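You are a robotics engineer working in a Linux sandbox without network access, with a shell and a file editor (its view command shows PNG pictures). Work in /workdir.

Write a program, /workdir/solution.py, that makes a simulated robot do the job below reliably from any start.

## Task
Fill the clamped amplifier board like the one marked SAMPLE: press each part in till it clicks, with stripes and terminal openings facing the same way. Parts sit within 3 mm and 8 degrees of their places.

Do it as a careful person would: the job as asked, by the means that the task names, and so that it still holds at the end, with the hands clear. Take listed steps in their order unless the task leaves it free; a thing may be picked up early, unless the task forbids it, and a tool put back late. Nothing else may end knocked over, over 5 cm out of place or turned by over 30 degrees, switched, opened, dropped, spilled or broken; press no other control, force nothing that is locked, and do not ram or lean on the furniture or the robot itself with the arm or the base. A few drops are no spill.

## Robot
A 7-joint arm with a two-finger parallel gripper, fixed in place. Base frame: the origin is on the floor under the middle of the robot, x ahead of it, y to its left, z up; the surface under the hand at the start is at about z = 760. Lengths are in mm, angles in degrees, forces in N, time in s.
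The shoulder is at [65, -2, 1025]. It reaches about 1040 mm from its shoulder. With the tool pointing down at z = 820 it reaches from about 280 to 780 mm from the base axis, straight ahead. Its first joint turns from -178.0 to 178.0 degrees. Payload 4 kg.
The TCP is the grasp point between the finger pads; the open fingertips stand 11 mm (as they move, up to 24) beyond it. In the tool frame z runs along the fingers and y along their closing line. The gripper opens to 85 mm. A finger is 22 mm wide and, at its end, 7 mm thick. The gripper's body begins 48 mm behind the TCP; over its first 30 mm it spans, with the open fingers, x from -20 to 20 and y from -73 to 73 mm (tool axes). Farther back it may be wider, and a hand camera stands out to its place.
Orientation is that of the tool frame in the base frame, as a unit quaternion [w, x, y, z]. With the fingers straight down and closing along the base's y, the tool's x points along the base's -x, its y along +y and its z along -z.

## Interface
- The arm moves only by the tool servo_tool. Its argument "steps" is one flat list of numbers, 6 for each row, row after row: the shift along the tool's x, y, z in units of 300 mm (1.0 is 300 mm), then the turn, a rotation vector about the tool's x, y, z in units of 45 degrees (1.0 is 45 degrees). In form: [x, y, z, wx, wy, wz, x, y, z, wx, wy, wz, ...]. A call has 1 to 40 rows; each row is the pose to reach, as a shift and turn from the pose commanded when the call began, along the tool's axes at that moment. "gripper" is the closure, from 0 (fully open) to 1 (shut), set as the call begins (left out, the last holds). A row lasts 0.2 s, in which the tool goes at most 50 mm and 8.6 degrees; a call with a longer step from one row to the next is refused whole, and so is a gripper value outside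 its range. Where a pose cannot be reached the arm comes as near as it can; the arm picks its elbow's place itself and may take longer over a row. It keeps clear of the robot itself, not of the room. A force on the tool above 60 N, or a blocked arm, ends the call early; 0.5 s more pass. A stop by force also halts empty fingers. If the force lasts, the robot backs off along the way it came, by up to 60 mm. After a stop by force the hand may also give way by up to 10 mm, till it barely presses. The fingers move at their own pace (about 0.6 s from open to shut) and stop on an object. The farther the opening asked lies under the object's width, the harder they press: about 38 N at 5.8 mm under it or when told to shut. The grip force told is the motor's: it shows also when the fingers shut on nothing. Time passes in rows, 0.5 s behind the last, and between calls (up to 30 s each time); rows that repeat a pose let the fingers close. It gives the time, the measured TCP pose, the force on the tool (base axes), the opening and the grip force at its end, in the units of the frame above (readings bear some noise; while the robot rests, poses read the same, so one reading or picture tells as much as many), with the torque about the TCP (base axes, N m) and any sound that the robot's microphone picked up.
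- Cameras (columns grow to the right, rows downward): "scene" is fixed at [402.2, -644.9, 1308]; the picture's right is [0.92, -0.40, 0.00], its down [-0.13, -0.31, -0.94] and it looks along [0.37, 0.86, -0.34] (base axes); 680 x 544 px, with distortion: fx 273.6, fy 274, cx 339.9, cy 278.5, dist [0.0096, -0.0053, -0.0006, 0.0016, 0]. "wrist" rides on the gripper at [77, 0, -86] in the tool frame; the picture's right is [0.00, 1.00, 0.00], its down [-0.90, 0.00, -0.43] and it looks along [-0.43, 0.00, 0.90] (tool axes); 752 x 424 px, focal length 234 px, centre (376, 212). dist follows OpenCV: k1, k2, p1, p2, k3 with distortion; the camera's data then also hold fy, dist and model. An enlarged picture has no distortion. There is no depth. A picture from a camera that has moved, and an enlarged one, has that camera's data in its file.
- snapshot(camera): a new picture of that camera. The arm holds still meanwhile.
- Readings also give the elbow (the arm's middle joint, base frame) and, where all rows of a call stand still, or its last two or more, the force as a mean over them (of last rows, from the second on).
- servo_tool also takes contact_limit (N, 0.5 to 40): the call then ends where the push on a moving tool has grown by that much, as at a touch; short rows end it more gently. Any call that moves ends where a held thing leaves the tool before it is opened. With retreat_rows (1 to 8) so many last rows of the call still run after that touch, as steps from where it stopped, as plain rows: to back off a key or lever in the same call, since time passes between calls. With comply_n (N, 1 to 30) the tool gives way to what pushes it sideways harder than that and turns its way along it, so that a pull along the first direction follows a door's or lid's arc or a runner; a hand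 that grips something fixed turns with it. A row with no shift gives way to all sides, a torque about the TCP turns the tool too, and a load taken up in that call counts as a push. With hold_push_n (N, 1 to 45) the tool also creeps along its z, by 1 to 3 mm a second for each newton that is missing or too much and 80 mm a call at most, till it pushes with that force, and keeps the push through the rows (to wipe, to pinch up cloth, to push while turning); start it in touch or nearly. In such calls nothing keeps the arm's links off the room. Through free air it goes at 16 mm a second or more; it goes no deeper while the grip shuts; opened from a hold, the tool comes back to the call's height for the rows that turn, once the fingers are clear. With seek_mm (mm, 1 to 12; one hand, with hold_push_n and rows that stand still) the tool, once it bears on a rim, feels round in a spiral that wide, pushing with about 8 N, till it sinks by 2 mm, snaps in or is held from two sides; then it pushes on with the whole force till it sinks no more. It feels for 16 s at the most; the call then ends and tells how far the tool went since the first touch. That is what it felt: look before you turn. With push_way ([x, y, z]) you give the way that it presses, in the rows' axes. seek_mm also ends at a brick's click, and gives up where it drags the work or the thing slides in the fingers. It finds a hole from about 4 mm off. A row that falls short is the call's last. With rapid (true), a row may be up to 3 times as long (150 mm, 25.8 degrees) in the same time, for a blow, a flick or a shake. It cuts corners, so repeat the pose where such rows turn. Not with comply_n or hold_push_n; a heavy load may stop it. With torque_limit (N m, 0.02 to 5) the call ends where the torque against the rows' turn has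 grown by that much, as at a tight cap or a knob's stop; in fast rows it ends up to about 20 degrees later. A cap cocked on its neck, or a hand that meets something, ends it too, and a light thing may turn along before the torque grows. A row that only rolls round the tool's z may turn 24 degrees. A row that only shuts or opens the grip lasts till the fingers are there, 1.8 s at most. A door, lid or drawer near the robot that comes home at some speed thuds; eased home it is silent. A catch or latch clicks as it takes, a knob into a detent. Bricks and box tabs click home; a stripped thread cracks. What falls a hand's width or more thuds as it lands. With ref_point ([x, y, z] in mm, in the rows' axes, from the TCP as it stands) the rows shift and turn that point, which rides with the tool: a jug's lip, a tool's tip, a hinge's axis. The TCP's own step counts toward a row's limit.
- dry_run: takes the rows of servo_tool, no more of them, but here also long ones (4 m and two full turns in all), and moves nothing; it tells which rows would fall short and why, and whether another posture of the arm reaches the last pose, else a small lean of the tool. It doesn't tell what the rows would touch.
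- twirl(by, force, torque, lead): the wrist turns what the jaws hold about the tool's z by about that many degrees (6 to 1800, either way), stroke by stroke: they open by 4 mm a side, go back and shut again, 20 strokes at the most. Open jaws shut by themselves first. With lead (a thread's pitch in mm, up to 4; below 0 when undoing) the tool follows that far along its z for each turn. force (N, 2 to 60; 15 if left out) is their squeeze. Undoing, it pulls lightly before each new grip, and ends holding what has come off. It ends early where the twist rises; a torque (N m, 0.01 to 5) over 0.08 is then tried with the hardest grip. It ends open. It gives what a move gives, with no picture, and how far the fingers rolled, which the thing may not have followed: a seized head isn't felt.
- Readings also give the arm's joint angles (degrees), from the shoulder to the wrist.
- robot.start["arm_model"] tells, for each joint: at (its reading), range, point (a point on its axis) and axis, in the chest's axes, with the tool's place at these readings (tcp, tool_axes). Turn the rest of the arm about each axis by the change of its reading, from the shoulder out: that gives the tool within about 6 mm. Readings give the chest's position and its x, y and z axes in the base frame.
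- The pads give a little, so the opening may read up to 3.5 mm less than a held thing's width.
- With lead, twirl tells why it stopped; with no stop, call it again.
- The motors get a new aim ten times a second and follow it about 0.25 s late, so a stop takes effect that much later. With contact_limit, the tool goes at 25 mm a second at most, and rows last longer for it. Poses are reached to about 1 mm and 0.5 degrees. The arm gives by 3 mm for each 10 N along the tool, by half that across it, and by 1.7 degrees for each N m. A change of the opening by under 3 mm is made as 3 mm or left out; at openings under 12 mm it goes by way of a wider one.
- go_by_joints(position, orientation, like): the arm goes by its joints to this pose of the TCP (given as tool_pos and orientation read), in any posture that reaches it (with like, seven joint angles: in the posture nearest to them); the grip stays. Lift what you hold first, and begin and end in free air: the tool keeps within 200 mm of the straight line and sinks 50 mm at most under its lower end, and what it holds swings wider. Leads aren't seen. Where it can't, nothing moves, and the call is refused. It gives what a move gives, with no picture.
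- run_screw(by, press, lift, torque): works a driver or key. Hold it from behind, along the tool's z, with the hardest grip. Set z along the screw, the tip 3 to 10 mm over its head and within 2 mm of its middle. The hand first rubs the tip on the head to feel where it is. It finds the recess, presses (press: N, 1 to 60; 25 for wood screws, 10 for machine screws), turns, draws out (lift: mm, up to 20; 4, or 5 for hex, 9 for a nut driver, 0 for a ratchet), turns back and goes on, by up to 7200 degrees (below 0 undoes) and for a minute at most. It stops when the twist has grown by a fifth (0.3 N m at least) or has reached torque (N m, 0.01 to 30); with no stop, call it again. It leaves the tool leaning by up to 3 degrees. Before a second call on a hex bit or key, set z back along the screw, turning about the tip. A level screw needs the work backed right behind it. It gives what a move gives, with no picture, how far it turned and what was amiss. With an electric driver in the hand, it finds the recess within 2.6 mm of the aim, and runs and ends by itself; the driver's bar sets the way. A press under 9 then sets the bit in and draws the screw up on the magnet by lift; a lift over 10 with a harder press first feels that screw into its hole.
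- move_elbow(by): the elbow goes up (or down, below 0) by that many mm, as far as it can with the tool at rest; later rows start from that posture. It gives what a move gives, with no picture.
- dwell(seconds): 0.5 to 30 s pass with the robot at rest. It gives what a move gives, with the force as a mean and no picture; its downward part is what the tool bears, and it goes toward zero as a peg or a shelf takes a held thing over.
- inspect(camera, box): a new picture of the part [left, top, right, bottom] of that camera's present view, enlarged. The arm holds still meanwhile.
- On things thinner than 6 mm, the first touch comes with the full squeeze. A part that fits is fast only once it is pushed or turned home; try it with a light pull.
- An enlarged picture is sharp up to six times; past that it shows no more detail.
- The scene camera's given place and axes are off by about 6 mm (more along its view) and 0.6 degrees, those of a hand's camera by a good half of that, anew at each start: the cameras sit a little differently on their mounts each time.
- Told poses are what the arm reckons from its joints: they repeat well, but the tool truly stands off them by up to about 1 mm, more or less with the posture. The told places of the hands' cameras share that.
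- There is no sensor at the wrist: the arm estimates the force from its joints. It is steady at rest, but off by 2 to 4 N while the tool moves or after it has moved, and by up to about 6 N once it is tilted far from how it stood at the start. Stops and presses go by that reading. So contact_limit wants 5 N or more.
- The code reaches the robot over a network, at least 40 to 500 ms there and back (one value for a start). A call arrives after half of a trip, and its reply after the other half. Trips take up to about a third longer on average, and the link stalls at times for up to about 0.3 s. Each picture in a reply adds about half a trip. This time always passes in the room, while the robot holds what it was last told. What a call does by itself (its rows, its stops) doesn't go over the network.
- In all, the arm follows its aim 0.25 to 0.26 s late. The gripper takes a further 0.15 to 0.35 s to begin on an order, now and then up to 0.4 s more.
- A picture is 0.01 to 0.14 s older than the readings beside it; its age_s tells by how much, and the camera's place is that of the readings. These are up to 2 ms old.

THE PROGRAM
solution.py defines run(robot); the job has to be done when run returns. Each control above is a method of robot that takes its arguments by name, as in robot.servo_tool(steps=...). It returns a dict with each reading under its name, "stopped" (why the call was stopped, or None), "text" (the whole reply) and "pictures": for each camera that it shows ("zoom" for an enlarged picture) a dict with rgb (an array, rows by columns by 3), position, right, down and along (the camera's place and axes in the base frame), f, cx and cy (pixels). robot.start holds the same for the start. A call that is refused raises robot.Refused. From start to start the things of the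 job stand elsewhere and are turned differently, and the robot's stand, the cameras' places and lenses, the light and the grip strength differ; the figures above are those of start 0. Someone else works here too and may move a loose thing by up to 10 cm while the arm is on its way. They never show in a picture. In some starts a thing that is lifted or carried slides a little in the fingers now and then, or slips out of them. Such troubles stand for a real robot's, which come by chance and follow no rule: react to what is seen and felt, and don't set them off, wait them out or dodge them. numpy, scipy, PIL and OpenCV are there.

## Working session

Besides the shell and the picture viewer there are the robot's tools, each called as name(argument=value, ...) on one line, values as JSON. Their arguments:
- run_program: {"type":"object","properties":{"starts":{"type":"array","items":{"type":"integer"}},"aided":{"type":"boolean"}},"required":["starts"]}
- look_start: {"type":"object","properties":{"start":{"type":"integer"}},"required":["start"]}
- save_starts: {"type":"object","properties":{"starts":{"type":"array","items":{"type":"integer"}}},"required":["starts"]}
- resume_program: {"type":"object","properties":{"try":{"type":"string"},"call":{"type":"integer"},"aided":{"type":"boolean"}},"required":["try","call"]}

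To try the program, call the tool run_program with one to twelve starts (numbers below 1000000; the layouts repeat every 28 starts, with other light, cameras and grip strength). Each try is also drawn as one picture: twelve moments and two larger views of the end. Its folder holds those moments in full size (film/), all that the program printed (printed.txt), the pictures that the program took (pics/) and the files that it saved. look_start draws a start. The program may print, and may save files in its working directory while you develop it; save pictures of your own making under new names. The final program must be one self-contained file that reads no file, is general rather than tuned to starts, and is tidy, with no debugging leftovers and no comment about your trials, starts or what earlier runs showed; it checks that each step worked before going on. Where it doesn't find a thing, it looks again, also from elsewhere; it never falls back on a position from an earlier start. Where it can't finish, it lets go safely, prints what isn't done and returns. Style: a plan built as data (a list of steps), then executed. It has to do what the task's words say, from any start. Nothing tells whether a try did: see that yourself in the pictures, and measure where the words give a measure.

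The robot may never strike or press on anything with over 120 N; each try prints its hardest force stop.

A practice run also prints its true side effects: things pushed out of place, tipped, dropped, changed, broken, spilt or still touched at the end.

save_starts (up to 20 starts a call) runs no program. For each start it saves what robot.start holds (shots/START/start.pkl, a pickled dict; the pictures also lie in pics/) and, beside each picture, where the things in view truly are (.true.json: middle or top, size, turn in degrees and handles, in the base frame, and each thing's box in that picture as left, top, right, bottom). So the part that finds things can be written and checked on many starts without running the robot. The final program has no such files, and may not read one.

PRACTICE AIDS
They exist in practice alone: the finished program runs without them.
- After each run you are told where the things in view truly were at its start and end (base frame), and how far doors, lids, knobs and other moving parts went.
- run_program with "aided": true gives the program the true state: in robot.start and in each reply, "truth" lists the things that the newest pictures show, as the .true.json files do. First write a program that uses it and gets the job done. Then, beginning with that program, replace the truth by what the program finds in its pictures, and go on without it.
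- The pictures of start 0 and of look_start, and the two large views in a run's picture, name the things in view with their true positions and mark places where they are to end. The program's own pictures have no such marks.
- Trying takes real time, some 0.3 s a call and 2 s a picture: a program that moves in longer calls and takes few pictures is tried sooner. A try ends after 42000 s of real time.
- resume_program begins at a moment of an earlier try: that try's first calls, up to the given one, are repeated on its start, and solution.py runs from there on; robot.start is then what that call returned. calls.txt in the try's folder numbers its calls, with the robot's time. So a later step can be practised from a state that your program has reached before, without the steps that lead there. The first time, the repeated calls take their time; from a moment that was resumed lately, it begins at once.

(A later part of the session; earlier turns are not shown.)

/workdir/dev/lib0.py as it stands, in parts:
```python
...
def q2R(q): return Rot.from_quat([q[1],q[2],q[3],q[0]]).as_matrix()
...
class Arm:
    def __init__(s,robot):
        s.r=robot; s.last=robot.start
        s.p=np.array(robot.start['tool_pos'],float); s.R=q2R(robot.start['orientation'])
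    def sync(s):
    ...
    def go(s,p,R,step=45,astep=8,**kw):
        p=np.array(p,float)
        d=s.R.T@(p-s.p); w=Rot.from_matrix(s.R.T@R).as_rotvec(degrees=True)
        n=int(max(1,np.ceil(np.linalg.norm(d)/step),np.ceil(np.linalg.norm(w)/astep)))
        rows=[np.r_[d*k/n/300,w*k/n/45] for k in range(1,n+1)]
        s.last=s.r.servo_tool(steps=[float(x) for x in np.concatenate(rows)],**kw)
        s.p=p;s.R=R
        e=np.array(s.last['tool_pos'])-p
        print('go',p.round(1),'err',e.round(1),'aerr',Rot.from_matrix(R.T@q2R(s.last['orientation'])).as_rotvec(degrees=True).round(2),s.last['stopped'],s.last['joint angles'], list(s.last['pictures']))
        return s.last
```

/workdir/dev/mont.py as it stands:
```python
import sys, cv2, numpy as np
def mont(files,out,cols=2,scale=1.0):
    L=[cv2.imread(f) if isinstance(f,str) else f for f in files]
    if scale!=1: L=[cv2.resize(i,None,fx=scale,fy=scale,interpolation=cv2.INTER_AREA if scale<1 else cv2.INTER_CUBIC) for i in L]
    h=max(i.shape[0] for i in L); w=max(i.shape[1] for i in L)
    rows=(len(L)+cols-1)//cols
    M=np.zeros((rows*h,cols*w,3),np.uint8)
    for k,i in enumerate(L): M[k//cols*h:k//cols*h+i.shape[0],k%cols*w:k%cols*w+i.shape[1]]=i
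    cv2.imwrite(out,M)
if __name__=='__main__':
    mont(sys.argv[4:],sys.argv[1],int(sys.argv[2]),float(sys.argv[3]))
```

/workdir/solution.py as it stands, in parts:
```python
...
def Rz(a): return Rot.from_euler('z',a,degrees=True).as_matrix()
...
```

run_program(starts=[2])

```text
start 2: the program ran to its end; ended at 28 s after 18 calls; force stops 0; side effects: none; picture: runs/006_start2/film.png
truly, at the start (base frame, mm): red plug fuse middle [653.0, 149.0, 763.0], turned 25.0 degrees; blue plug fuse middle [439.0, 408.0, 763.0], turned 168.0 degrees; yellow film capacitor middle [461.0, 436.0, 765.0], turned 153.0 degrees; yellow film capacitor middle [522.0, 174.0, 765.0], turned 26.0 degrees; grey terminal block middle [349.0, 370.0, 771.0], turned 97.0 degrees; grey terminal block middle [576.0, 100.0, 766.0], turned -12.0 degrees; orange relay middle [577.0, 399.0, 768.0], turned 14.0 degrees; orange relay middle [579.0, 158.0, 768.0], turned 4.0 degrees; copper choke middle [639.0, 239.0, 773.0], turned -45.0 degrees; copper choke middle [332.0, 298.0, 769.0], turned -86.0 degrees; slim green capacitor middle [541.0, 124.0, 766.0], turned 60.0 degrees; slim green capacitor middle [696.0, 190.0, 766.0], turned 123.0 degrees; slim purple capacitor middle [394.0, 290.0, 766.0], turned -116.0 degrees; slim purple capacitor middle [496.0, 480.0, 766.0], turned 16.0 degrees; heat sink middle [693.0, 272.0, 771.0], turned 120.0 degrees; large black capacitor middle [486.0, 189.0, 772.0], turned 51.0 degrees
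truly, at the end (base frame, mm): red plug fuse middle [653.0, 149.0, 763.0], turned 25.0 degrees; blue plug fuse middle [439.0, 408.0, 763.0], turned 168.0 degrees; yellow film capacitor middle [461.0, 436.0, 765.0], turned 153.0 degrees; yellow film capacitor middle [522.0, 174.0, 765.0], turned 26.0 degrees; grey terminal block middle [349.0, 370.0, 771.0], turned 97.0 degrees; grey terminal block middle [576.0, 100.0, 766.0], turned -12.0 degrees; orange relay middle [577.0, 399.0, 768.0], turned 14.0 degrees; orange relay middle [579.0, 158.0, 768.0], turned 4.0 degrees; copper choke middle [639.0, 239.0, 773.0], turned -45.0 degrees; copper choke middle [332.0, 298.0, 769.0], turned -86.0 degrees; slim green capacitor middle [541.0, 124.0, 766.0], turned 60.0 degrees; slim green capacitor middle [696.0, 190.0, 766.0], turned 123.0 degrees; slim purple capacitor middle [394.0, 290.0, 766.0], turned -116.0 degrees; slim purple capacitor middle [496.0, 480.0, 766.0], turned 16.0 degrees; heat sink middle [693.0, 272.0, 771.0], turned 120.0 degrees; large black capacitor middle [486.0, 189.0, 772.0], turned 51.0 degrees
{'position': array([  55.1,  499.1, 1308.5]), 'right': array([-0.1876, -0.9823,  0.    ]), 'down': array([-0.4598,  0.0878, -0.8837]), 'along': array([ 0.868 , -0.1657, -0.4681]), 'f': 275.5, 'cx': 339.9, 'cy': 278.5, 'fy': 275.9, 'dist': array([ 0.0096, -0.0053, -0.0006,  0.0016,  0.    ]), 'model': 'radial', 'age_s': 0.05}
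[ 341.54   444.419 1154.027] -100.81217028543328
go [ 341.5  444.4 1074. ] err [-0.3 -0.2  0.5] aerr [-0.09 -0.07  0.06] None [61.0, 30.1, 6.7, 60.8, -3.2, 89.3, 23.9] []
85.3
go [ 341.5  444.4 1074. ] err [-0.1  0.1  0.2] aerr [-0.09 -0.07 -0.1 ] None [61.0, 30.2, 6.6, 60.8, -3.2, 89.2, 24.0] []
21.8
go [ 341.5  444.4 1074. ] err [-0.2 -0.7  0.1] aerr [-0.22  0.14  0.1 ] None [51.1, 30.7, -12.1, 60.7, 5.9, 89.0, 107.5] []
21.8
go [ 341.5  444.4 1074. ] err [ 0.1 -0.1  0.7] aerr [-0.21  0.25 -0.26] None [51.0, 30.8, -12.2, 60.5, 6.0, 89.1, 107.7] []
85.3
go [ 341.5  444.4 1074. ] err [-0.  -0.2  0.7] aerr [-0.21  0.25 -0.26] None [51.0, 30.8, -12.2, 60.5, 6.0, 89.1, 107.7] []
0.0
go [ 341.5  444.4 1074. ] err [-0.  -0.2  0.7] aerr [-0.21  0.25 -0.26] None [51.0, 30.8, -12.2, 60.5, 6.0, 89.1, 107.7] []
42.5
```

```bash
cd /workdir; python3 dev/mont.py /tmp/m.png 3 1 runs/006_start2/pics/*zoom.png
```

```text
(no output)
```

View /tmp/m.png

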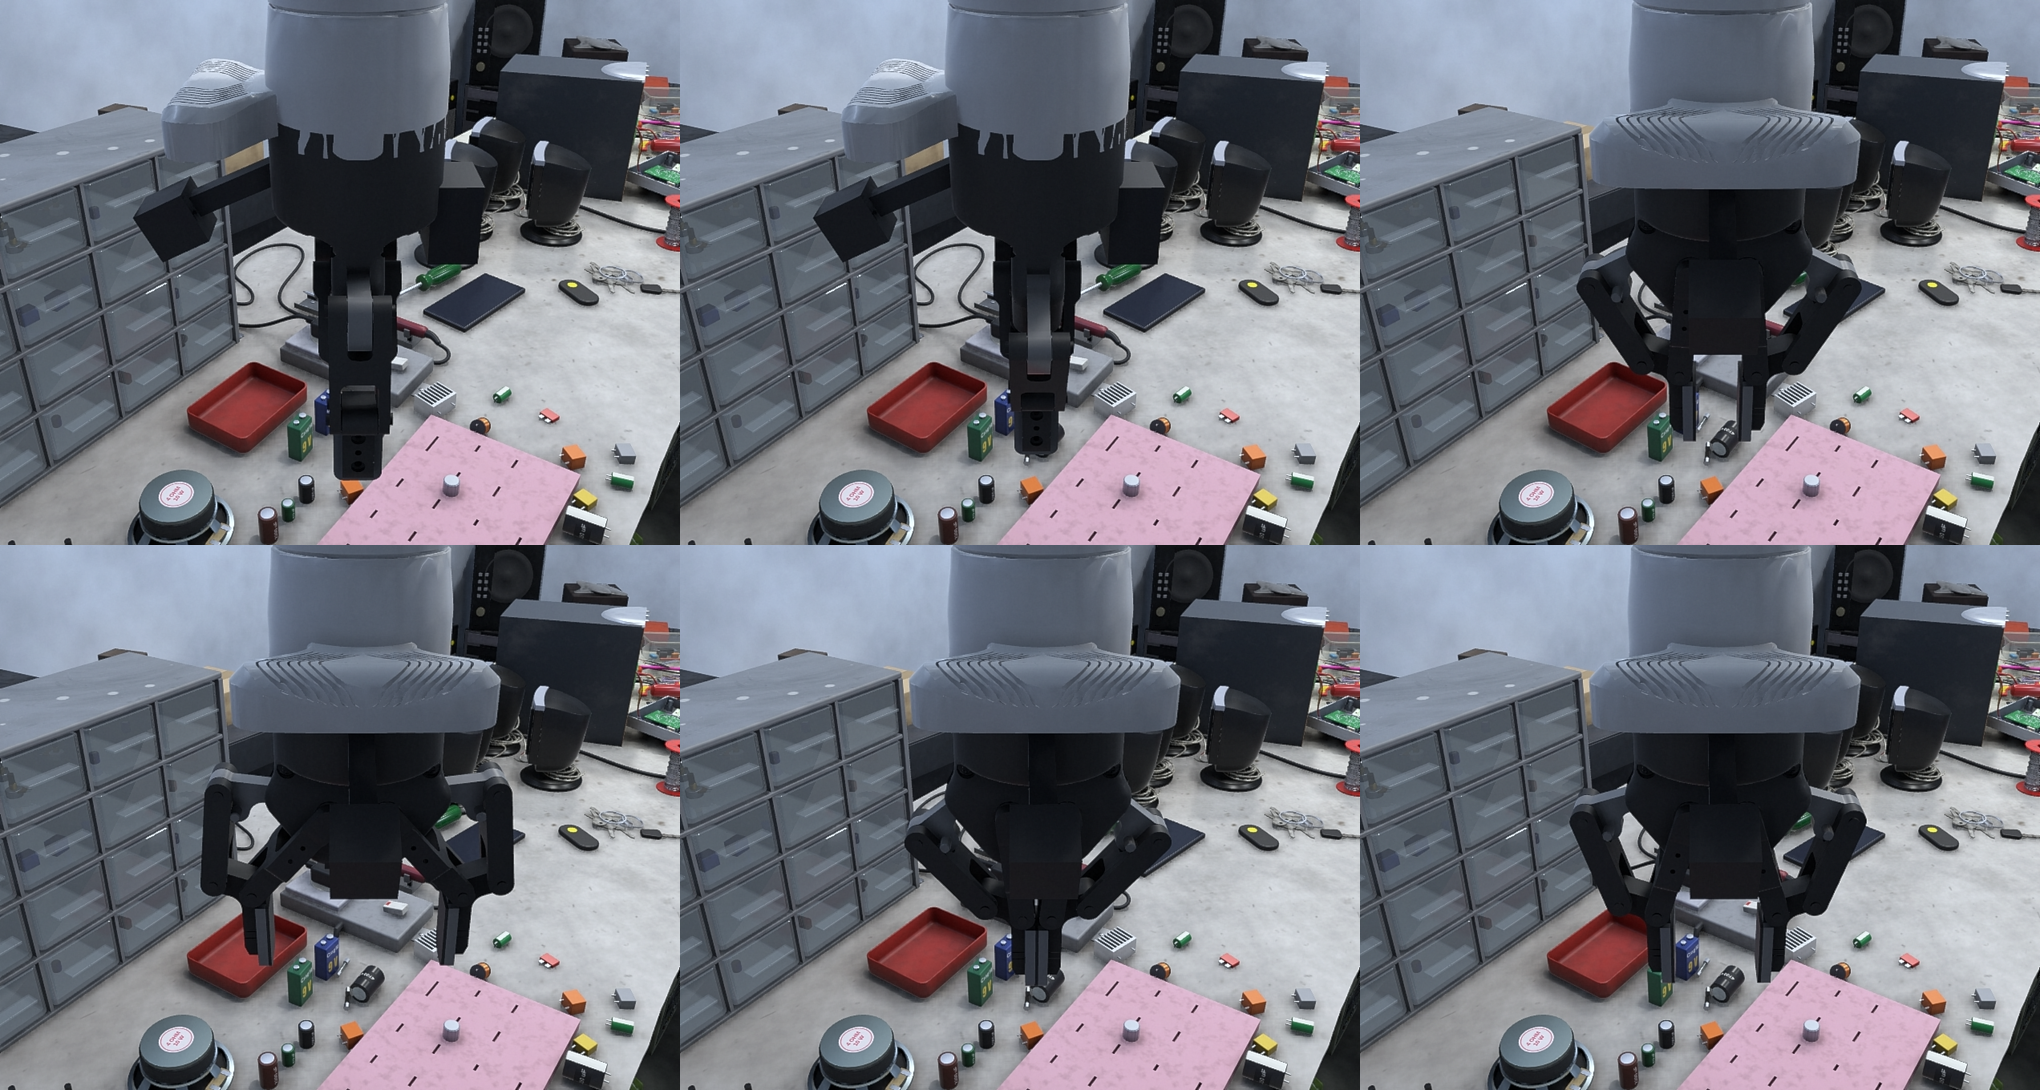

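```bash
cd /workdir; cat > dev/grip_meas.py <<'EOF'
import sys; sys.path.insert(0,'dev')
from lib0 import *
out=pickle.load(open('runs/006_start2/out.pkl','rb'))
def ortho(i,plane,off):
    st,r=out[i]; c=r['pictures']['zoom']; R=q2R(st['orientation']); p=np.array(st['tool_pos'])
    s=4
    u,z=np.meshgrid(np.arange(-100,110,1/s),np.arange(-200,40,1/s))
    T=np.stack([u,0*u+off,z],-1) if plane=='xz' else np.stack([0*u+off,u,z],-1)
    W=T@R.T+p-c['position']
    d=W@c['along']
    im=cv2.remap(c['rgb'],(W@c['right']/d*c['f']+c['cx']-.5).astype('f'),(W@c['down']/d*c['f']+c['cy']-.5).astype('f'),cv2.INTER_CUBIC)
    im=(255*(im/255.)**.5).astype('u1')[:,:,::-1].copy()
    for k in range(-100,110,20):
        cv2.line(im,((k+100)*s,0),((k+100)*s,2000),(0,255,255) if k==0 else (0,160,0),1); cv2.putText(im,str(k),((k+100)*s,12),0,.45,(0,0,255),1)
    for k in range(-200,40,20):
        cv2.line(im,(0,(k+200)*s),(2000,(k+200)*s),(0,255,255) if k==0 else (0,160,0),1); cv2.putText(im,str(k),(0,(k+200)*s),0,.45,(0,0,255),1)
    print(R.T@(c['position']-p))
    return im
cv2.imwrite('/tmp/m.png',np.hstack([ortho(1,'xz',-12),ortho(2,'yz',11)]))
EOF
python3 dev/grip_meas.py
```

```text
[ 1.35773568e-01 -2.91098347e+02 -2.34748959e+02]
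[ 2.92165455e+02 -5.34013582e-02 -2.33407378e+02]
```

View /tmp/m.png

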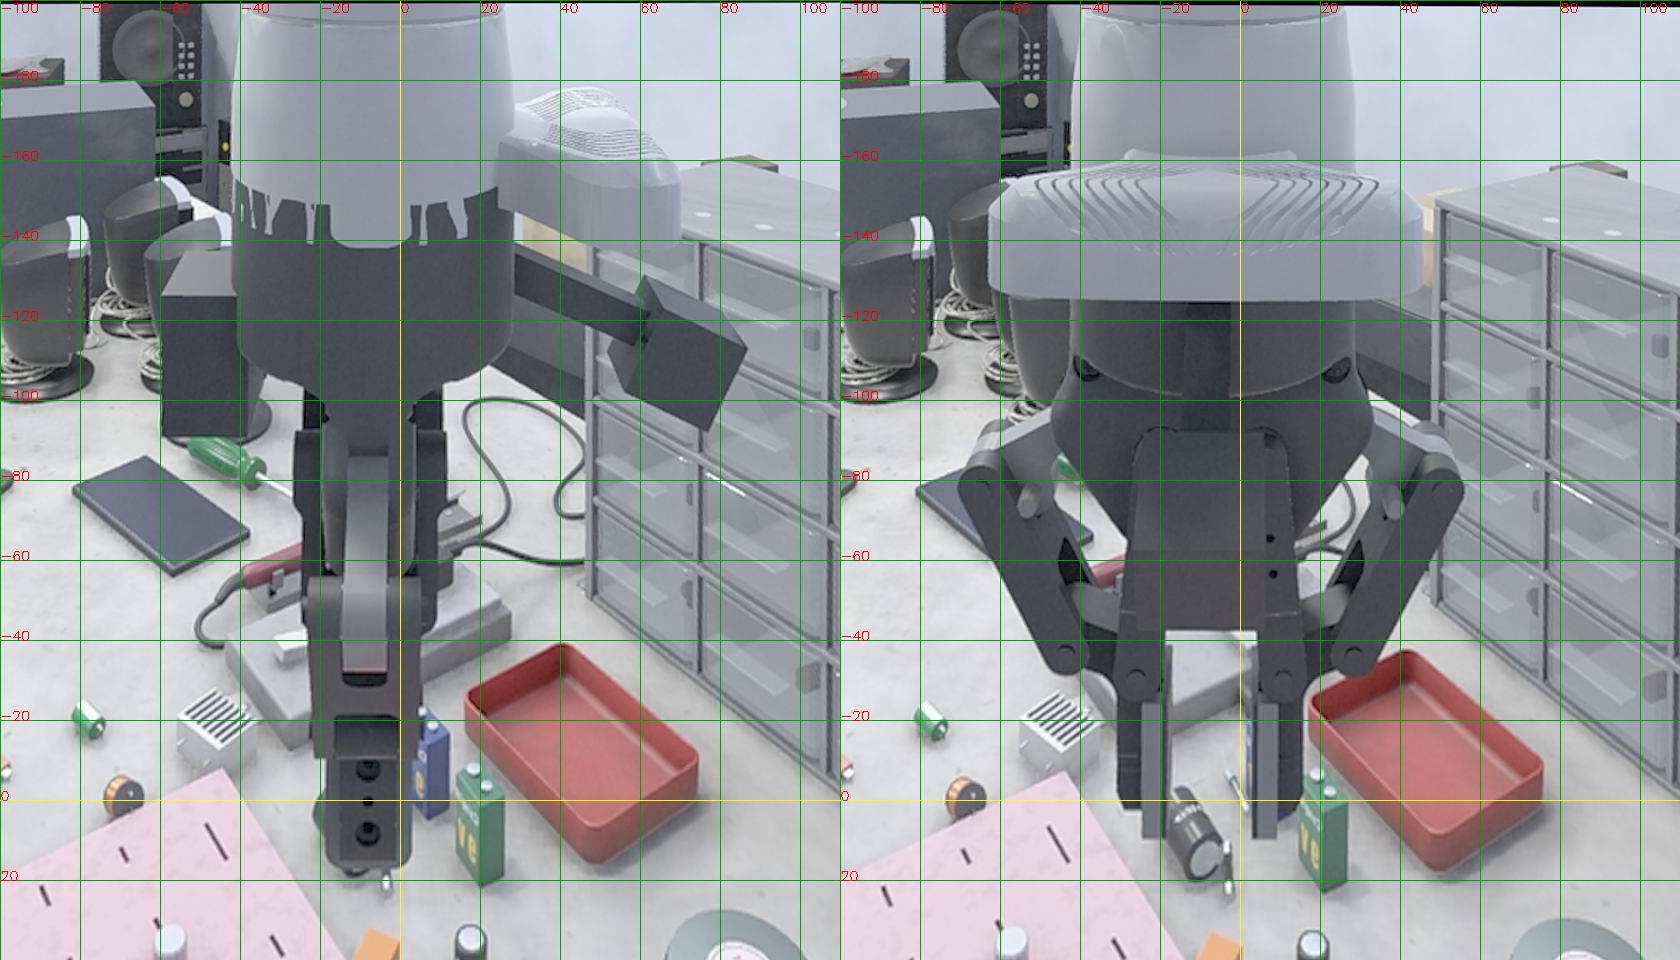

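```bash
cd /workdir
mkdir -p src; cat > src/p1_base.py <<'EOF'
import cv2
import numpy as np
from scipy import ndimage
from scipy.optimize import least_squares
from scipy.spatial.transform import Rotation

# ---------------------------------------------------------------- geometry

X, Y, Z = np.eye(3)
DOWN = np.diag([-1.0, 1.0, -1.0])


class Trouble(Exception):
    """A step did not work out; the scene has to be looked at afresh."""


def rot(vector):
    """Rotation matrices from rotation vectors in degrees."""
    return Rotation.from_rotvec(np.radians(vector)).as_matrix()


def rotvec(matrix):
    return np.degrees(Rotation.from_matrix(matrix).as_rotvec())


def about(axis, degrees):
    return rot(np.multiply.outer(degrees, axis))


def unit(v):
    return v / np.maximum(np.linalg.norm(v, axis=-1, keepdims=True), 1e-9)


def wrap(degrees, period=360.0):
    return (degrees + period / 2) % period - period / 2


def heading(v):
    return np.degrees(np.arctan2(v[1], v[0]))


def angle(a, b):
    return np.degrees(np.arccos(np.clip(unit(a) @ unit(b), -1, 1)))


def shortest_turn(a, b):
    """Rotation vector that takes direction a to direction b."""
    return unit(np.cross(a, b)) * angle(a, b)


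class Pose:
    """A rigid transform: origin p and axes R."""

    def __init__(self, p=(0, 0, 0), R=np.eye(3)):
        self.p, self.R = np.array(p, float), np.array(R, float)

    def __matmul__(self, other):
        if isinstance(other, Pose):
            return Pose(self.p + self.R @ other.p, self.R @ other.R)
        return np.asarray(other, float) @ self.R.T + self.p

    def inv(self):
        return Pose(-self.R.T @ self.p, self.R.T)

    def shifted(self, shift):
        return Pose(self.p + shift, self.R)

    def nudged(self, step):
        """Shifted by step[:3] and turned about its own origin by step[3:], both in outer axes."""
        return Pose(self.p + step[:3], rot(step[3:]) @ self.R)

    def at_height(self, z):
        return Pose([*self.p[:2], z], self.R)


def tool_axes(yaw, lean=0.0):
    """Fingers down, camera toward yaw + 180; a positive lean lifts the camera's side."""
    return about(Z, yaw) @ about(Y, lean) @ DOWN


def swing_twist(R):
    """Splits a tool orientation into a tilt (rotation vector) and a yaw."""
    swing = shortest_turn(-Z, R[:, 2])
    return swing, heading((rot(-swing) @ R @ DOWN)[:, 0])


# ---------------------------------------------------------------- arm


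class Kinematics:
    """The arm's joint model, for telling beforehand which poses are within easy reach."""

    def __init__(self, start):
        model = start["arm_model"]
        chest = Pose(start["chest position"], np.array(start["chest axes"]).T)
        self.zero = np.array(model["at"])
        self.low, self.high = np.array(model["range"]).T
        self.points = chest @ model["point"]
        self.axes = unit(np.array(model["axis"]) @ chest.R.T)
        self.tool = chest @ Pose(model["tcp"], rot(rotvec(np.array(model["tool_axes"]).T)))

    def forward(self, joints):
        """The tool's pose and its Jacobian, with turns in degrees."""
        turns = rot(self.axes * (joints - self.zero)[:, None])
        R, p, axes, points = np.eye(3), np.zeros(3), [], []
        for turn, axis, point in zip(turns, self.axes, self.points):
            axes.append(R @ axis)
            points.append(p + R @ point)
            R = R @ turn
            p = points[-1] - R @ point
        tool, axes = Pose(p, R) @ self.tool, np.array(axes)
        return tool, np.hstack([np.radians(np.cross(axes, tool.p - points)), axes]).T

    def follow(self, joints, poses):
        """Joint angles after tracking the poses, and the least margin to a limit on the way."""
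        weight = np.array([0.2, 0.2, 0.2, 1, 1, 1])
        joints, margin = np.array(joints, float), np.inf
        for goal in poses:
            for _ in range(12):
                tool, jacobian = self.forward(joints)
                error = weight * np.r_[goal.p - tool.p, rotvec(goal.R @ tool.R.T)]
                if np.abs(error).max() < 0.1:
                    break
                J = weight[:, None] * jacobian
                inverse = J.T @ np.linalg.inv(J @ J.T + 0.003 * np.eye(6))
                elbow_up = np.eye(7)[2] * -joints[2] * 0.5
                step = inverse @ (error - J @ elbow_up) + elbow_up
                joints = joints + step * min(1, 25 / np.abs(step).max())
            else:
                return joints, -np.inf
            room = np.minimum(joints - self.low, self.high - joints)
            margin = min(margin, room.min(), joints[3] - 12)
        return joints, margin

    def seed(self, pose):
        """A rough elbow-up posture for the pose."""
        azimuth = heading(pose.p)
        return np.array([azimuth, 50, 0, 65, 0, 65, wrap(swing_twist(pose.R)[1] - azimuth + 180)])

    def margin(self, *poses):
        """How many degrees the joints keep from their limits through these poses."""
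        first = poses[0]
        joints = self.seed(first)
        return self.follow(joints, poses)[1]


def blend(a, b, laps=0, step=40.0, turn=7.5):
    """Poses along the straight way from a to b, with extra whole turns of the yaw."""
    (swing_a, yaw_a), (swing_b, yaw_b) = swing_twist(a.R), swing_twist(b.R)
    twist = wrap(yaw_b - yaw_a) + 360 * laps
    turning = abs(twist) + np.linalg.norm(swing_b - swing_a)
    count = int(np.ceil(max(1, np.linalg.norm(b.p - a.p) / step, turning / turn)))
    return [Pose(a.p + t * (b.p - a.p), rot(swing_a + t * (swing_b - swing_a)) @ tool_axes(yaw_a + t * twist))
            for t in np.arange(1, count + 1) / count]


class Arm:
    """Moves the tool along poses given in the base frame."""

    def __init__(self, robot):
        self.robot = robot
        self.kinematics = Kinematics(robot.start)
        self.note(robot.start)
        self.aim = self.pose

    def note(self, reply):
        w, x, y, z = reply["orientation"]
        self.pose = Pose(reply["tool_pos"], Rotation.from_quat([x, y, z, w]).as_matrix())
        self.joints = np.array(reply["joint angles"])
        self.opening = reply["opening"]
        self.force = np.array(reply["force"])
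        self.reply = reply

    def run(self, poses, **options):
        """Runs the poses as rows; returns why that was stopped, or None."""
        for first in range(0, len(poses), 20):
            rows = [self.aim.inv() @ pose for pose in poses[first:first + 20]]
            steps = np.concatenate([np.r_[row.p / 300, rotvec(row.R) / 45] for row in rows])
            self.note(self.robot.servo_tool(steps=steps.tolist(), **options))
            self.aim = self.aim @ rows[-1]
            if self.reply["stopped"] or np.linalg.norm(self.aim.p - self.pose.p) > 8:
                self.aim = self.pose
                return self.reply["stopped"] or "fell short"
        return None

    def way(self, goals, step=40.0):
        """Rows through the goals, each leg turning the way round that the wrist allows."""
        rows, here, joints = [], self.aim, self.joints
        for goal in goals:
            twist = wrap(swing_twist(goal.R)[1] - swing_twist(here.R)[1])
            options = []
            for laps in (0, -np.sign(twist)):
                leg = blend(here, goal, laps, step)
                options.append((*self.kinematics.follow(joints, leg[:-1:2] + leg[-1:]), leg))
                if options[-1][1] > 0:
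                    break
            joints, _, leg = max(options, key=lambda option: option[1])
            rows, here = rows + leg, goal
        return rows

    def move(self, *goals, step=40.0, **options):
        stopped = self.run(self.way(goals, step), **options)
        if stopped:
            raise Trouble(f"the arm was stopped on its way: {stopped}")
EOF
cat > dev/ex3.py <<'EOF'
import pickle
MOUNT=np.array([77.,0,-86])
def proj(c,P):
    W=np.asarray(P,float)-c['position']; d=W@c['along']
    return np.stack([W@c['right']/d*c['f']+c['cx'],W@c['down']/d*c.get('fy',c['f'])+c['cy']],-1)
def ortho(c,z,s=2.0):
    x,y=np.meshgrid(np.arange(-100,1000,s),np.arange(-600,900,s))
    P=np.stack([x,y,0*x+z],-1); uv=proj(c,P).astype('f'); uv[(P-c['position'])@c['along']<10]=-9
    return cv2.remap(c['rgb'],uv[...,0]-.5,uv[...,1]-.5,cv2.INTER_LINEAR)
def blobs(mask,s=2.0,close=9):
    m=cv2.morphologyEx(mask.astype('u1'),cv2.MORPH_CLOSE,np.ones((close,close)))
    m=cv2.morphologyEx(m,cv2.MORPH_OPEN,np.ones((7,7)))
    out=[]
    for c in cv2.findContours(m,cv2.RETR_EXTERNAL,cv2.CHAIN_APPROX_NONE)[0]:
        (x,y),(w,h),a=cv2.minAreaRect(c)
        if w<h: w,h,a=h,w,a+90
        out.append((cv2.contourArea(c)*s*s,np.array([x*s-100,y*s-600]),w*s,h*s,a))
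    return sorted(out,key=lambda b:-b[0])
def coarse(c):
    o=ortho(c,775).astype('f')+1; r,g,b=o[...,0],o[...,1],o[...,2]
    pink=(r>1.13*g)&(b>1.04*g)&(g>0.5*r)&(r>70)
    red=(r>1.45*g)&(r>1.45*b)&(r>50)&~pink
    return blobs(pink)[:1],blobs(red)[:3]
def run(robot):
    a=Arm(robot); out=[]
    def shot(tag,target=None,zoom=1):
        if target is None: r=robot.snapshot(camera='wrist'); c=r['pictures']['wrist']
        else:
            cam=a.pose@Pose(MOUNT,np.array([[0,1,0],[-.9026,0,-.4305],[-.4305,0,.9026]]).T)
            q=cam.inv()@target; u,v=q[:2]/q[2]*234+[376,212]
            w,h=376/zoom,212/zoom; u=np.clip(u,w,752-w); v=np.clip(v,h,424-h)
            r=robot.inspect(camera='wrist',box=[int(u-w),int(v-h),int(u+w),int(v+h)]); c=r['pictures']['zoom']
        out.append(dict(tag=tag,cam=c,p=a.pose.p,R=a.pose.R,joints=a.joints,opening=a.opening,truth=r.get('truth')))
        return c
    def go(pose,**k):
        pred=a.kinematics.follow(a.joints,a.way([pose]))
        st=a.run(a.way([pose]),**k)
        e=a.pose.p-pose.p
        if st or np.abs(e).max()>1.5 or np.abs(pred[0]-a.joints).max()>8: print('go',pose.p.round(),st,e.round(1),a.joints,pred[0].round(),round(pred[1]))
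    def camat(c,yaw,lean=0):
        R=tool_axes(yaw,lean); return Pose(np.array(c)-R@MOUNT,R)
    az=heading(a.pose.p); rad=about(Z,az)@X
    go(camat(rad*520+Z*1200,az+180,10))
    c=shot('over'); pk,rd=coarse(c)
    foam=pk[0]; F=np.r_[foam[1],775]
    rd=sorted([b for b in rd if b[0]>8000],key=lambda b:np.linalg.norm(b[1]-foam[1]))
    ex=about(Z,foam[4])@X
    if ex@(F[:2].tolist()+[0]-np.r_[rd[0][1],0])<0: ex=-ex
    B=Pose(F*[1,1,0],about(Z,heading(ex)))   # x: from board toward foam, y: away from robot
    print('foam',[np.round(v) for v in foam],'reds',[(B.inv()@np.r_[b[1],0]).round().tolist()[:2]+[round(b[2]),round(b[3])] for b in rd])
    yb=heading(B.R[:,1]); W=np.r_[rd[0][1],775]
    for dyaw,lean,off,h in ((180,0,(0,0),200),(90,0,(0,0),200),(270,0,(0,0),200),(180,30,(0,-40),190),(110,-10,(-40,20),170),(250,25,(0,0),220)):
        go(camat(W+B.R@np.r_[off,h],yb+dyaw,lean)); shot('board',W,2.2)
    S=W+B.R@[-292,0,10] if len(rd)<2 else np.r_[rd[1][1],785]
    S=B@np.r_[(B.inv()@W)[:2]+[-292,-3],785]
    go(camat(S+B.R@[0,0,260],yb+180,0)); shot('sample',S,2.8)
    go(camat(S+B.R@[30,-150,200],yb+180,45)); shot('sample',S,2.2)
    for x,y in ((-130,-110),(0,-110),(130,-110),(130,0),(0,0),(-130,0),(-130,110),(0,110),(130,110)):
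        c=B@[x,y,1000]
        for lean in (0,10,20,30,40):
            pose=camat(c,heading(c)+180 if 0 else yb+180,lean)
            if a.kinematics.margin(pose)>5: break
        go(pose); shot('survey',B@[x*.75,y*.6,765],1.7)
    pickle.dump(dict(views=out,B=(B.p,B.R),W=W),open('out.pkl','wb'))
EOF
cat src/p1_base.py dev/ex3.py > solution.py
```

```text
(no output)
```

run_program(starts=[0,5], aided=true)

```text
start 0: the program crashed; ended at 10 s after 3 calls; force stops 0; side effects: none; picture: runs/007_start0/film.png
truly, at the start (base frame, mm): red plug fuse middle [477.0, 108.0, 763.0], turned 71.0 degrees; blue plug fuse middle [560.0, 38.0, 763.0], turned -37.0 degrees; yellow film capacitor middle [570.0, 2.0, 765.0], turned -20.0 degrees; yellow film capacitor middle [624.0, 283.0, 765.0], turned 42.0 degrees; grey terminal block middle [576.0, 326.0, 766.0], turned 21.0 degrees; grey terminal block middle [517.0, 58.0, 766.0], turned 167.0 degrees; orange relay middle [692.0, 70.0, 768.0], turned -157.0 degrees; orange relay middle [765.0, 136.0, 768.0], turned 28.0 degrees; copper choke middle [783.0, 66.0, 769.0], turned 125.0 degrees; copper choke middle [391.0, 221.0, 769.0], turned -158.0 degrees; slim green capacitor middle [452.0, 203.0, 766.0], turned 113.0 degrees; slim green capacitor middle [693.0, -37.0, 766.0], turned -77.0 degrees; slim purple capacitor middle [726.0, 180.0, 766.0], turned 111.0 degrees; slim purple capacitor middle [428.0, 195.0, 766.0], turned -45.0 degrees; heat sink middle [627.0, -25.0, 771.0], turned 90.0 degrees; large black capacitor middle [699.0, 247.0, 773.0], turned 52.0 degrees
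truly, at the end (base frame, mm): red plug fuse middle [477.0, 108.0, 763.0], turned 71.0 degrees; blue plug fuse middle [560.0, 38.0, 763.0], turned -37.0 degrees; yellow film capacitor middle [570.0, 2.0, 765.0], turned -20.0 degrees; yellow film capacitor middle [624.0, 283.0, 765.0], turned 42.0 degrees; grey terminal block middle [576.0, 326.0, 766.0], turned 21.0 degrees; grey terminal block middle [517.0, 58.0, 766.0], turned 167.0 degrees; orange relay middle [692.0, 70.0, 768.0], turned -157.0 degrees; orange relay middle [765.0, 136.0, 768.0], turned 28.0 degrees; copper choke middle [783.0, 66.0, 769.0], turned 125.0 degrees; copper choke middle [391.0, 221.0, 769.0], turned -158.0 degrees; slim green capacitor middle [452.0, 203.0, 766.0], turned 113.0 degrees; slim green capacitor middle [693.0, -37.0, 766.0], turned -77.0 degrees; slim purple capacitor middle [726.0, 180.0, 766.0], turned 111.0 degrees; slim purple capacitor middle [428.0, 195.0, 766.0], turned -45.0 degrees; heat sink middle [627.0, -25.0, 771.0], turned 90.0 degrees; large black capacitor middle [699.0, 247.0, 773.0], turned 52.0 degrees
foam [np.float64(38400.0), array([601., 178.]), np.float64(248.0), np.float64(180.0), np.float64(136.0)] reds [[-21.0, -255.0, 142, 86], [263.0, -7.0, 214, 143], [560.0, 29.0, 216, 161]]
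Traceback (most recent call last):
  File "solution.py", line 257, in run
    go(camat(W+B.R@np.r_[off,h],yb+dyaw,lean)); shot('board',W,2.2)
    ~~^^^^^^^^^^^^^^^^^^^^^^^^^^^^^^^^^^^^^^^^
  File "solution.py", line 243, in go
    if st or np.abs(e).max()>1.5 or np.abs(pred[0]-a.joints).max()>8: print('go',pose.p.round(),st,e.round(1),a.joints,pred[0].round(),round(pred[1]))
                                                                                                                                       ~~~~~^^^^^^^^^
OverflowError: cannot convert float infinity to integer

start 5: the program crashed; ended at 39 s after 19 calls; force stops 0; side effects: none; picture: runs/007_start5/film.png
truly, at the start (base frame, mm): red plug fuse middle [565.0, 157.0, 763.0], turned -66.0 degrees; blue plug fuse middle [609.0, 108.0, 763.0], turned 72.0 degrees; yellow film capacitor middle [750.0, 113.0, 765.0], turned -116.0 degrees; yellow film capacitor middle [675.0, 249.0, 779.0], turned -134.0 degrees; grey terminal block middle [858.0, 164.0, 766.0], turned -140.0 degrees; grey terminal block middle [632.0, 418.0, 766.0], turned -73.0 degrees; orange relay middle [545.0, 211.0, 768.0], turned -125.0 degrees; orange relay middle [468.0, 238.0, 768.0], turned -22.0 degrees; copper choke middle [666.0, 380.0, 769.0], turned 38.0 degrees; copper choke middle [743.0, 38.0, 769.0], turned -108.0 degrees; slim green capacitor middle [505.0, 270.0, 766.0], turned 21.0 degrees; slim green capacitor middle [685.0, 130.0, 782.0], turned 45.0 degrees; slim purple capacitor middle [693.0, 57.0, 766.0], turned 145.0 degrees; slim purple capacitor middle [713.0, 340.0, 766.0], turned 26.0 degrees; heat sink middle [548.0, 314.0, 776.0], turned -139.0 degrees; large black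 capacitor middle [474.0, 314.0, 777.0], turned -174.0 degrees
truly, at the end (base frame, mm): red plug fuse middle [565.0, 157.0, 763.0], turned -66.0 degrees; blue plug fuse middle [609.0, 108.0, 763.0], turned 72.0 degrees; yellow film capacitor middle [750.0, 113.0, 765.0], turned -116.0 degrees; yellow film capacitor middle [675.0, 249.0, 779.0], turned -134.0 degrees; grey terminal block middle [858.0, 164.0, 766.0], turned -140.0 degrees; grey terminal block middle [632.0, 418.0, 766.0], turned -73.0 degrees; orange relay middle [545.0, 211.0, 768.0], turned -125.0 degrees; orange relay middle [468.0, 238.0, 768.0], turned -22.0 degrees; copper choke middle [666.0, 380.0, 769.0], turned 38.0 degrees; copper choke middle [743.0, 38.0, 769.0], turned -108.0 degrees; slim green capacitor middle [505.0, 270.0, 766.0], turned 21.0 degrees; slim green capacitor middle [685.0, 130.0, 782.0], turned 45.0 degrees; slim purple capacitor middle [693.0, 57.0, 766.0], turned 145.0 degrees; slim purple capacitor middle [713.0, 340.0, 766.0], turned 26.0 degrees; heat sink middle [548.0, 314.0, 776.0], turned -139.0 degrees; large black capacitor middle [474.0, 314.0, 777.0], turned -174.0 degrees
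go [ 302.  346. 1102.] None [-0.8  0.1 -0.4] [66.3  7.6 12.5 89.  -0.9 73.8 -5.1] [58.  8.  2. 89.  1. 74. -7.] 36
foam [np.float64(40324.0), array([672., 242.]), np.float64(240.0), np.float64(185.0), np.float64(135.0)] reds [[-269.0, 10.0, 218, 146], [-567.0, -20.0, 218, 165]]
go [434. 384. 889.] None [ 0.1 -0.3  0. ] [ 54.9  39.   16.1  81.4 -11.3  61.3   8. ] [46. 39.  1. 81. -1. 60. -0.] 47
go [434. 493. 889.] None [-0.4 -0.  -0.7] [ 68.6  52.8  37.8  59.7 -30.1  76.3 -80.6] [ 56.  49.   8.  59.  -6.  72. -94.] 45
go [443. 393. 852.] None [-0.3 -1.1  0.2] [ 49.3  31.6   4.8 115.  -29.5   4.2  27.9] [ 48.  32.   3. 115. -17.   4.  16.] 30
go [392. 519. 874.] None [-0.1 -0.4 -0.4] [ 67.3  54.5  35.9  59.2 -38.5  79.6 -59. ] [ 53.  52.   2.  58. -12.  73. -73.] 33
go [503. 408. 885.] None [-0.7 -0.5 -0.3] [ 29.6  45.8  -0.9  73.5 -27.9  61.5  98.3] [ 25.  46.  -9.  73. -21.  60.  94.] 44
go [225. 588. 959.] None [-0.3 -0.3 -0.8] [ 85.1  46.8  26.4  54.4 -18.9  82.5 -18.9] [ 75.  46.   3.  54.  -2.  81. -28.] 36
Traceback (most recent call last):
  File "solution.py", line 261, in run
    go(camat(S+B.R@[30,-150,200],yb+180,45)); shot('sample',S,2.2)
    ~~^^^^^^^^^^^^^^^^^^^^^^^^^^^^^^^^^^^^^^
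  File "solution.py", line 243, in go
    if st or np.abs(e).max()>1.5 or np.abs(pred[0]-a.joints).max()>8: print('go',pose.p.round(),st,e.round(1),a.joints,pred[0].round(),round(pred[1]))
                                                                                                                                       ~~~~~^^^^^^^^^
OverflowError: cannot convert float infinity to integer
```

```bash
cd /workdir; python3 dev/mont.py /tmp/m.png 2 1 $(ls runs/007_start5/pics/*.png | tail -8 | head -4)  $(ls runs/007_start5/pics/*.png | tail -2)
```

```text
(no output)
```

View /tmp/m.png

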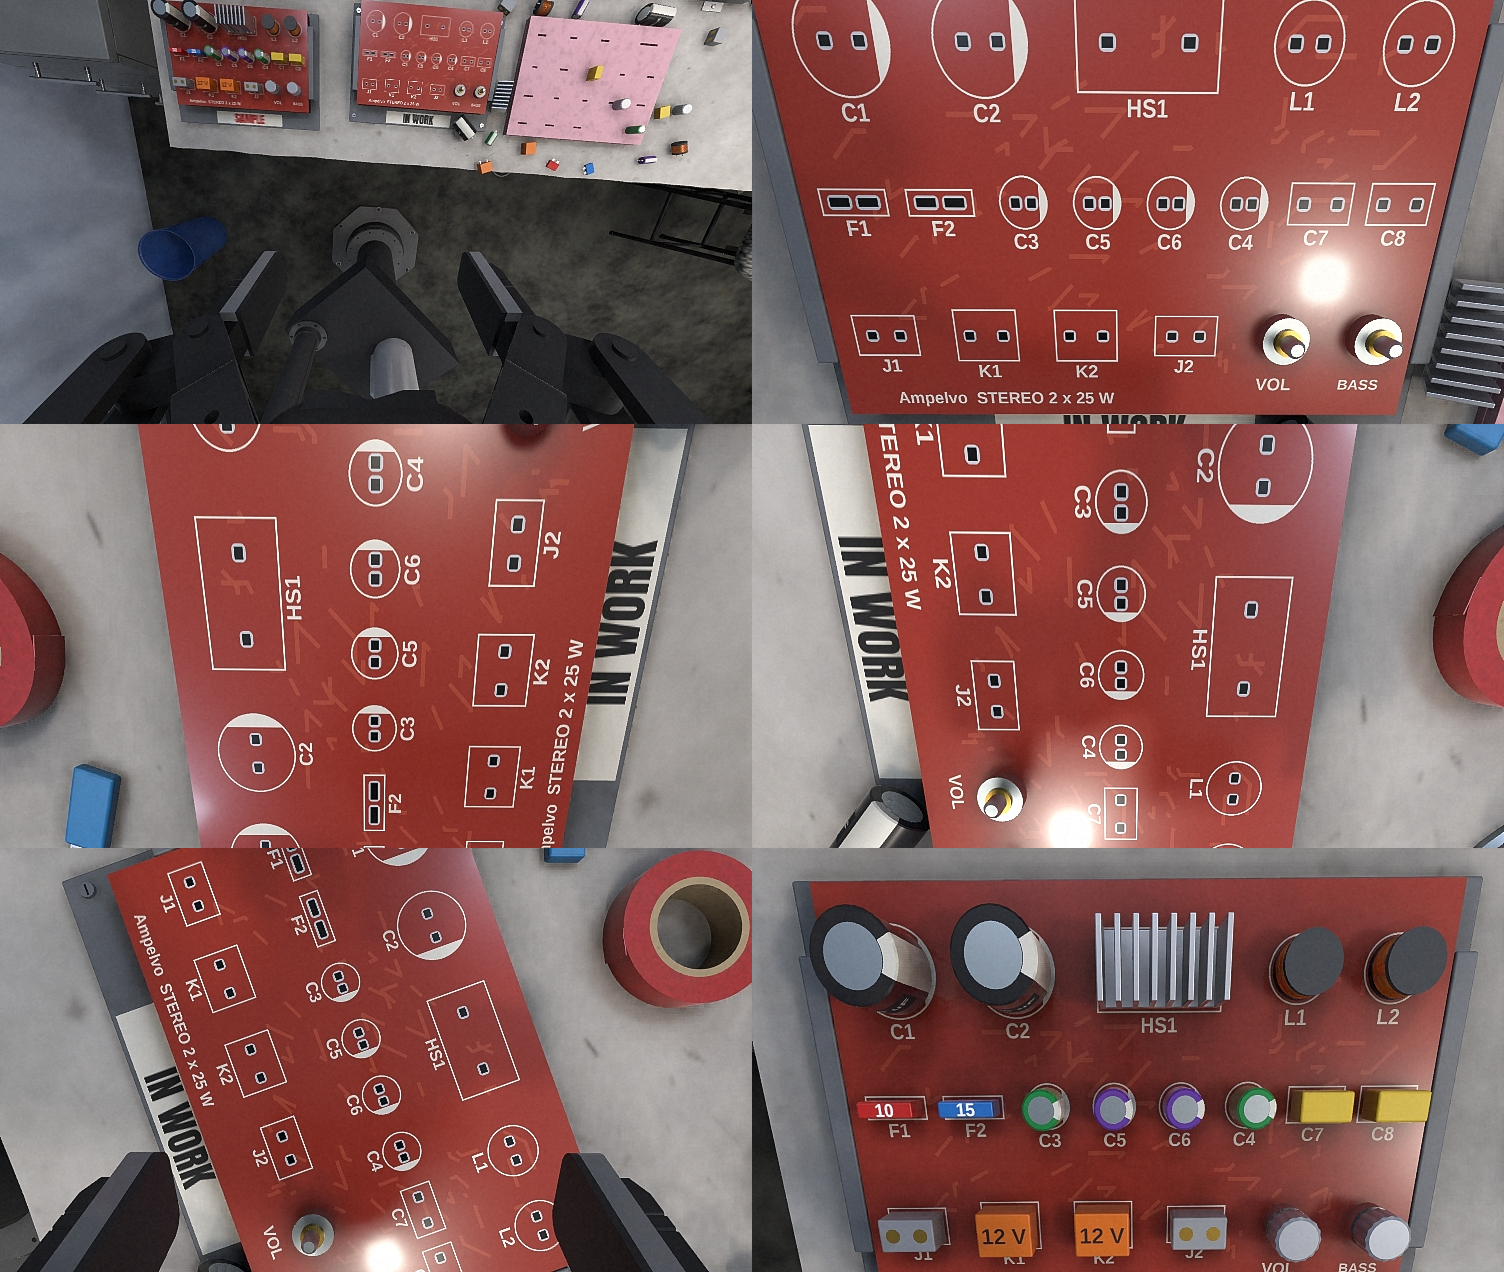

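```bash
cd /workdir; python3 - <<'EOF'
s=open('dev/ex3.py').read()
s=s.replace("az+180,10))","az+180,35))").replace("rad*520+Z*1200","rad*540+Z*1200").replace("b[0]>8000","b[0]>17000").replace("round(pred[1]))","np.round(pred[1]))")
s=s.replace("np.abs(pred[0]-a.joints).max()>8","np.abs(pred[0]-a.joints).max()>20")
s=s.replace("shot('board',W,2.2)","shot('board',W,1.7)").replace("[0,0,260],yb+180,0)); shot('sample',S,2.8)","[0,20,260],yb+180,10)); shot('sample',S,2.3)")
s=s.replace("[30,-150,200],yb+180,45)); shot('sample',S,2.2)","[30,-130,200],yb+180,35)); shot('sample',S,2.0)")
s=s.replace("    print('foam',[np.round(v) for v in foam],","    print('foam',np.round(np.hstack(foam)),")
s=s.replace("    pickle.dump(","""    R=tool_axes(yb+180)
    go(Pose(B@[0,0,900],R))
    for g in (0.3,0.75):
        go(Pose(B@[0,0,860],R),gripper=g); a.note(robot.dwell(seconds=0.5)); shot('finger',a.pose@[0,0,15],3)
    pickle.dump(""")
open('dev/ex3.py','w').write(s)
s=open('src/p1_base.py').read()
s=s.replace("""                elbow_up = np.eye(7)[2] * -joints[2] * 0.5
                step = inverse @ (error - J @ elbow_up) + elbow_up
""","""                step = inverse @ error
""")
open('src/p1_base.py','w').write(s)
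EOF
cat src/p1_base.py dev/ex3.py > solution.py
```

```text
(no output)
```

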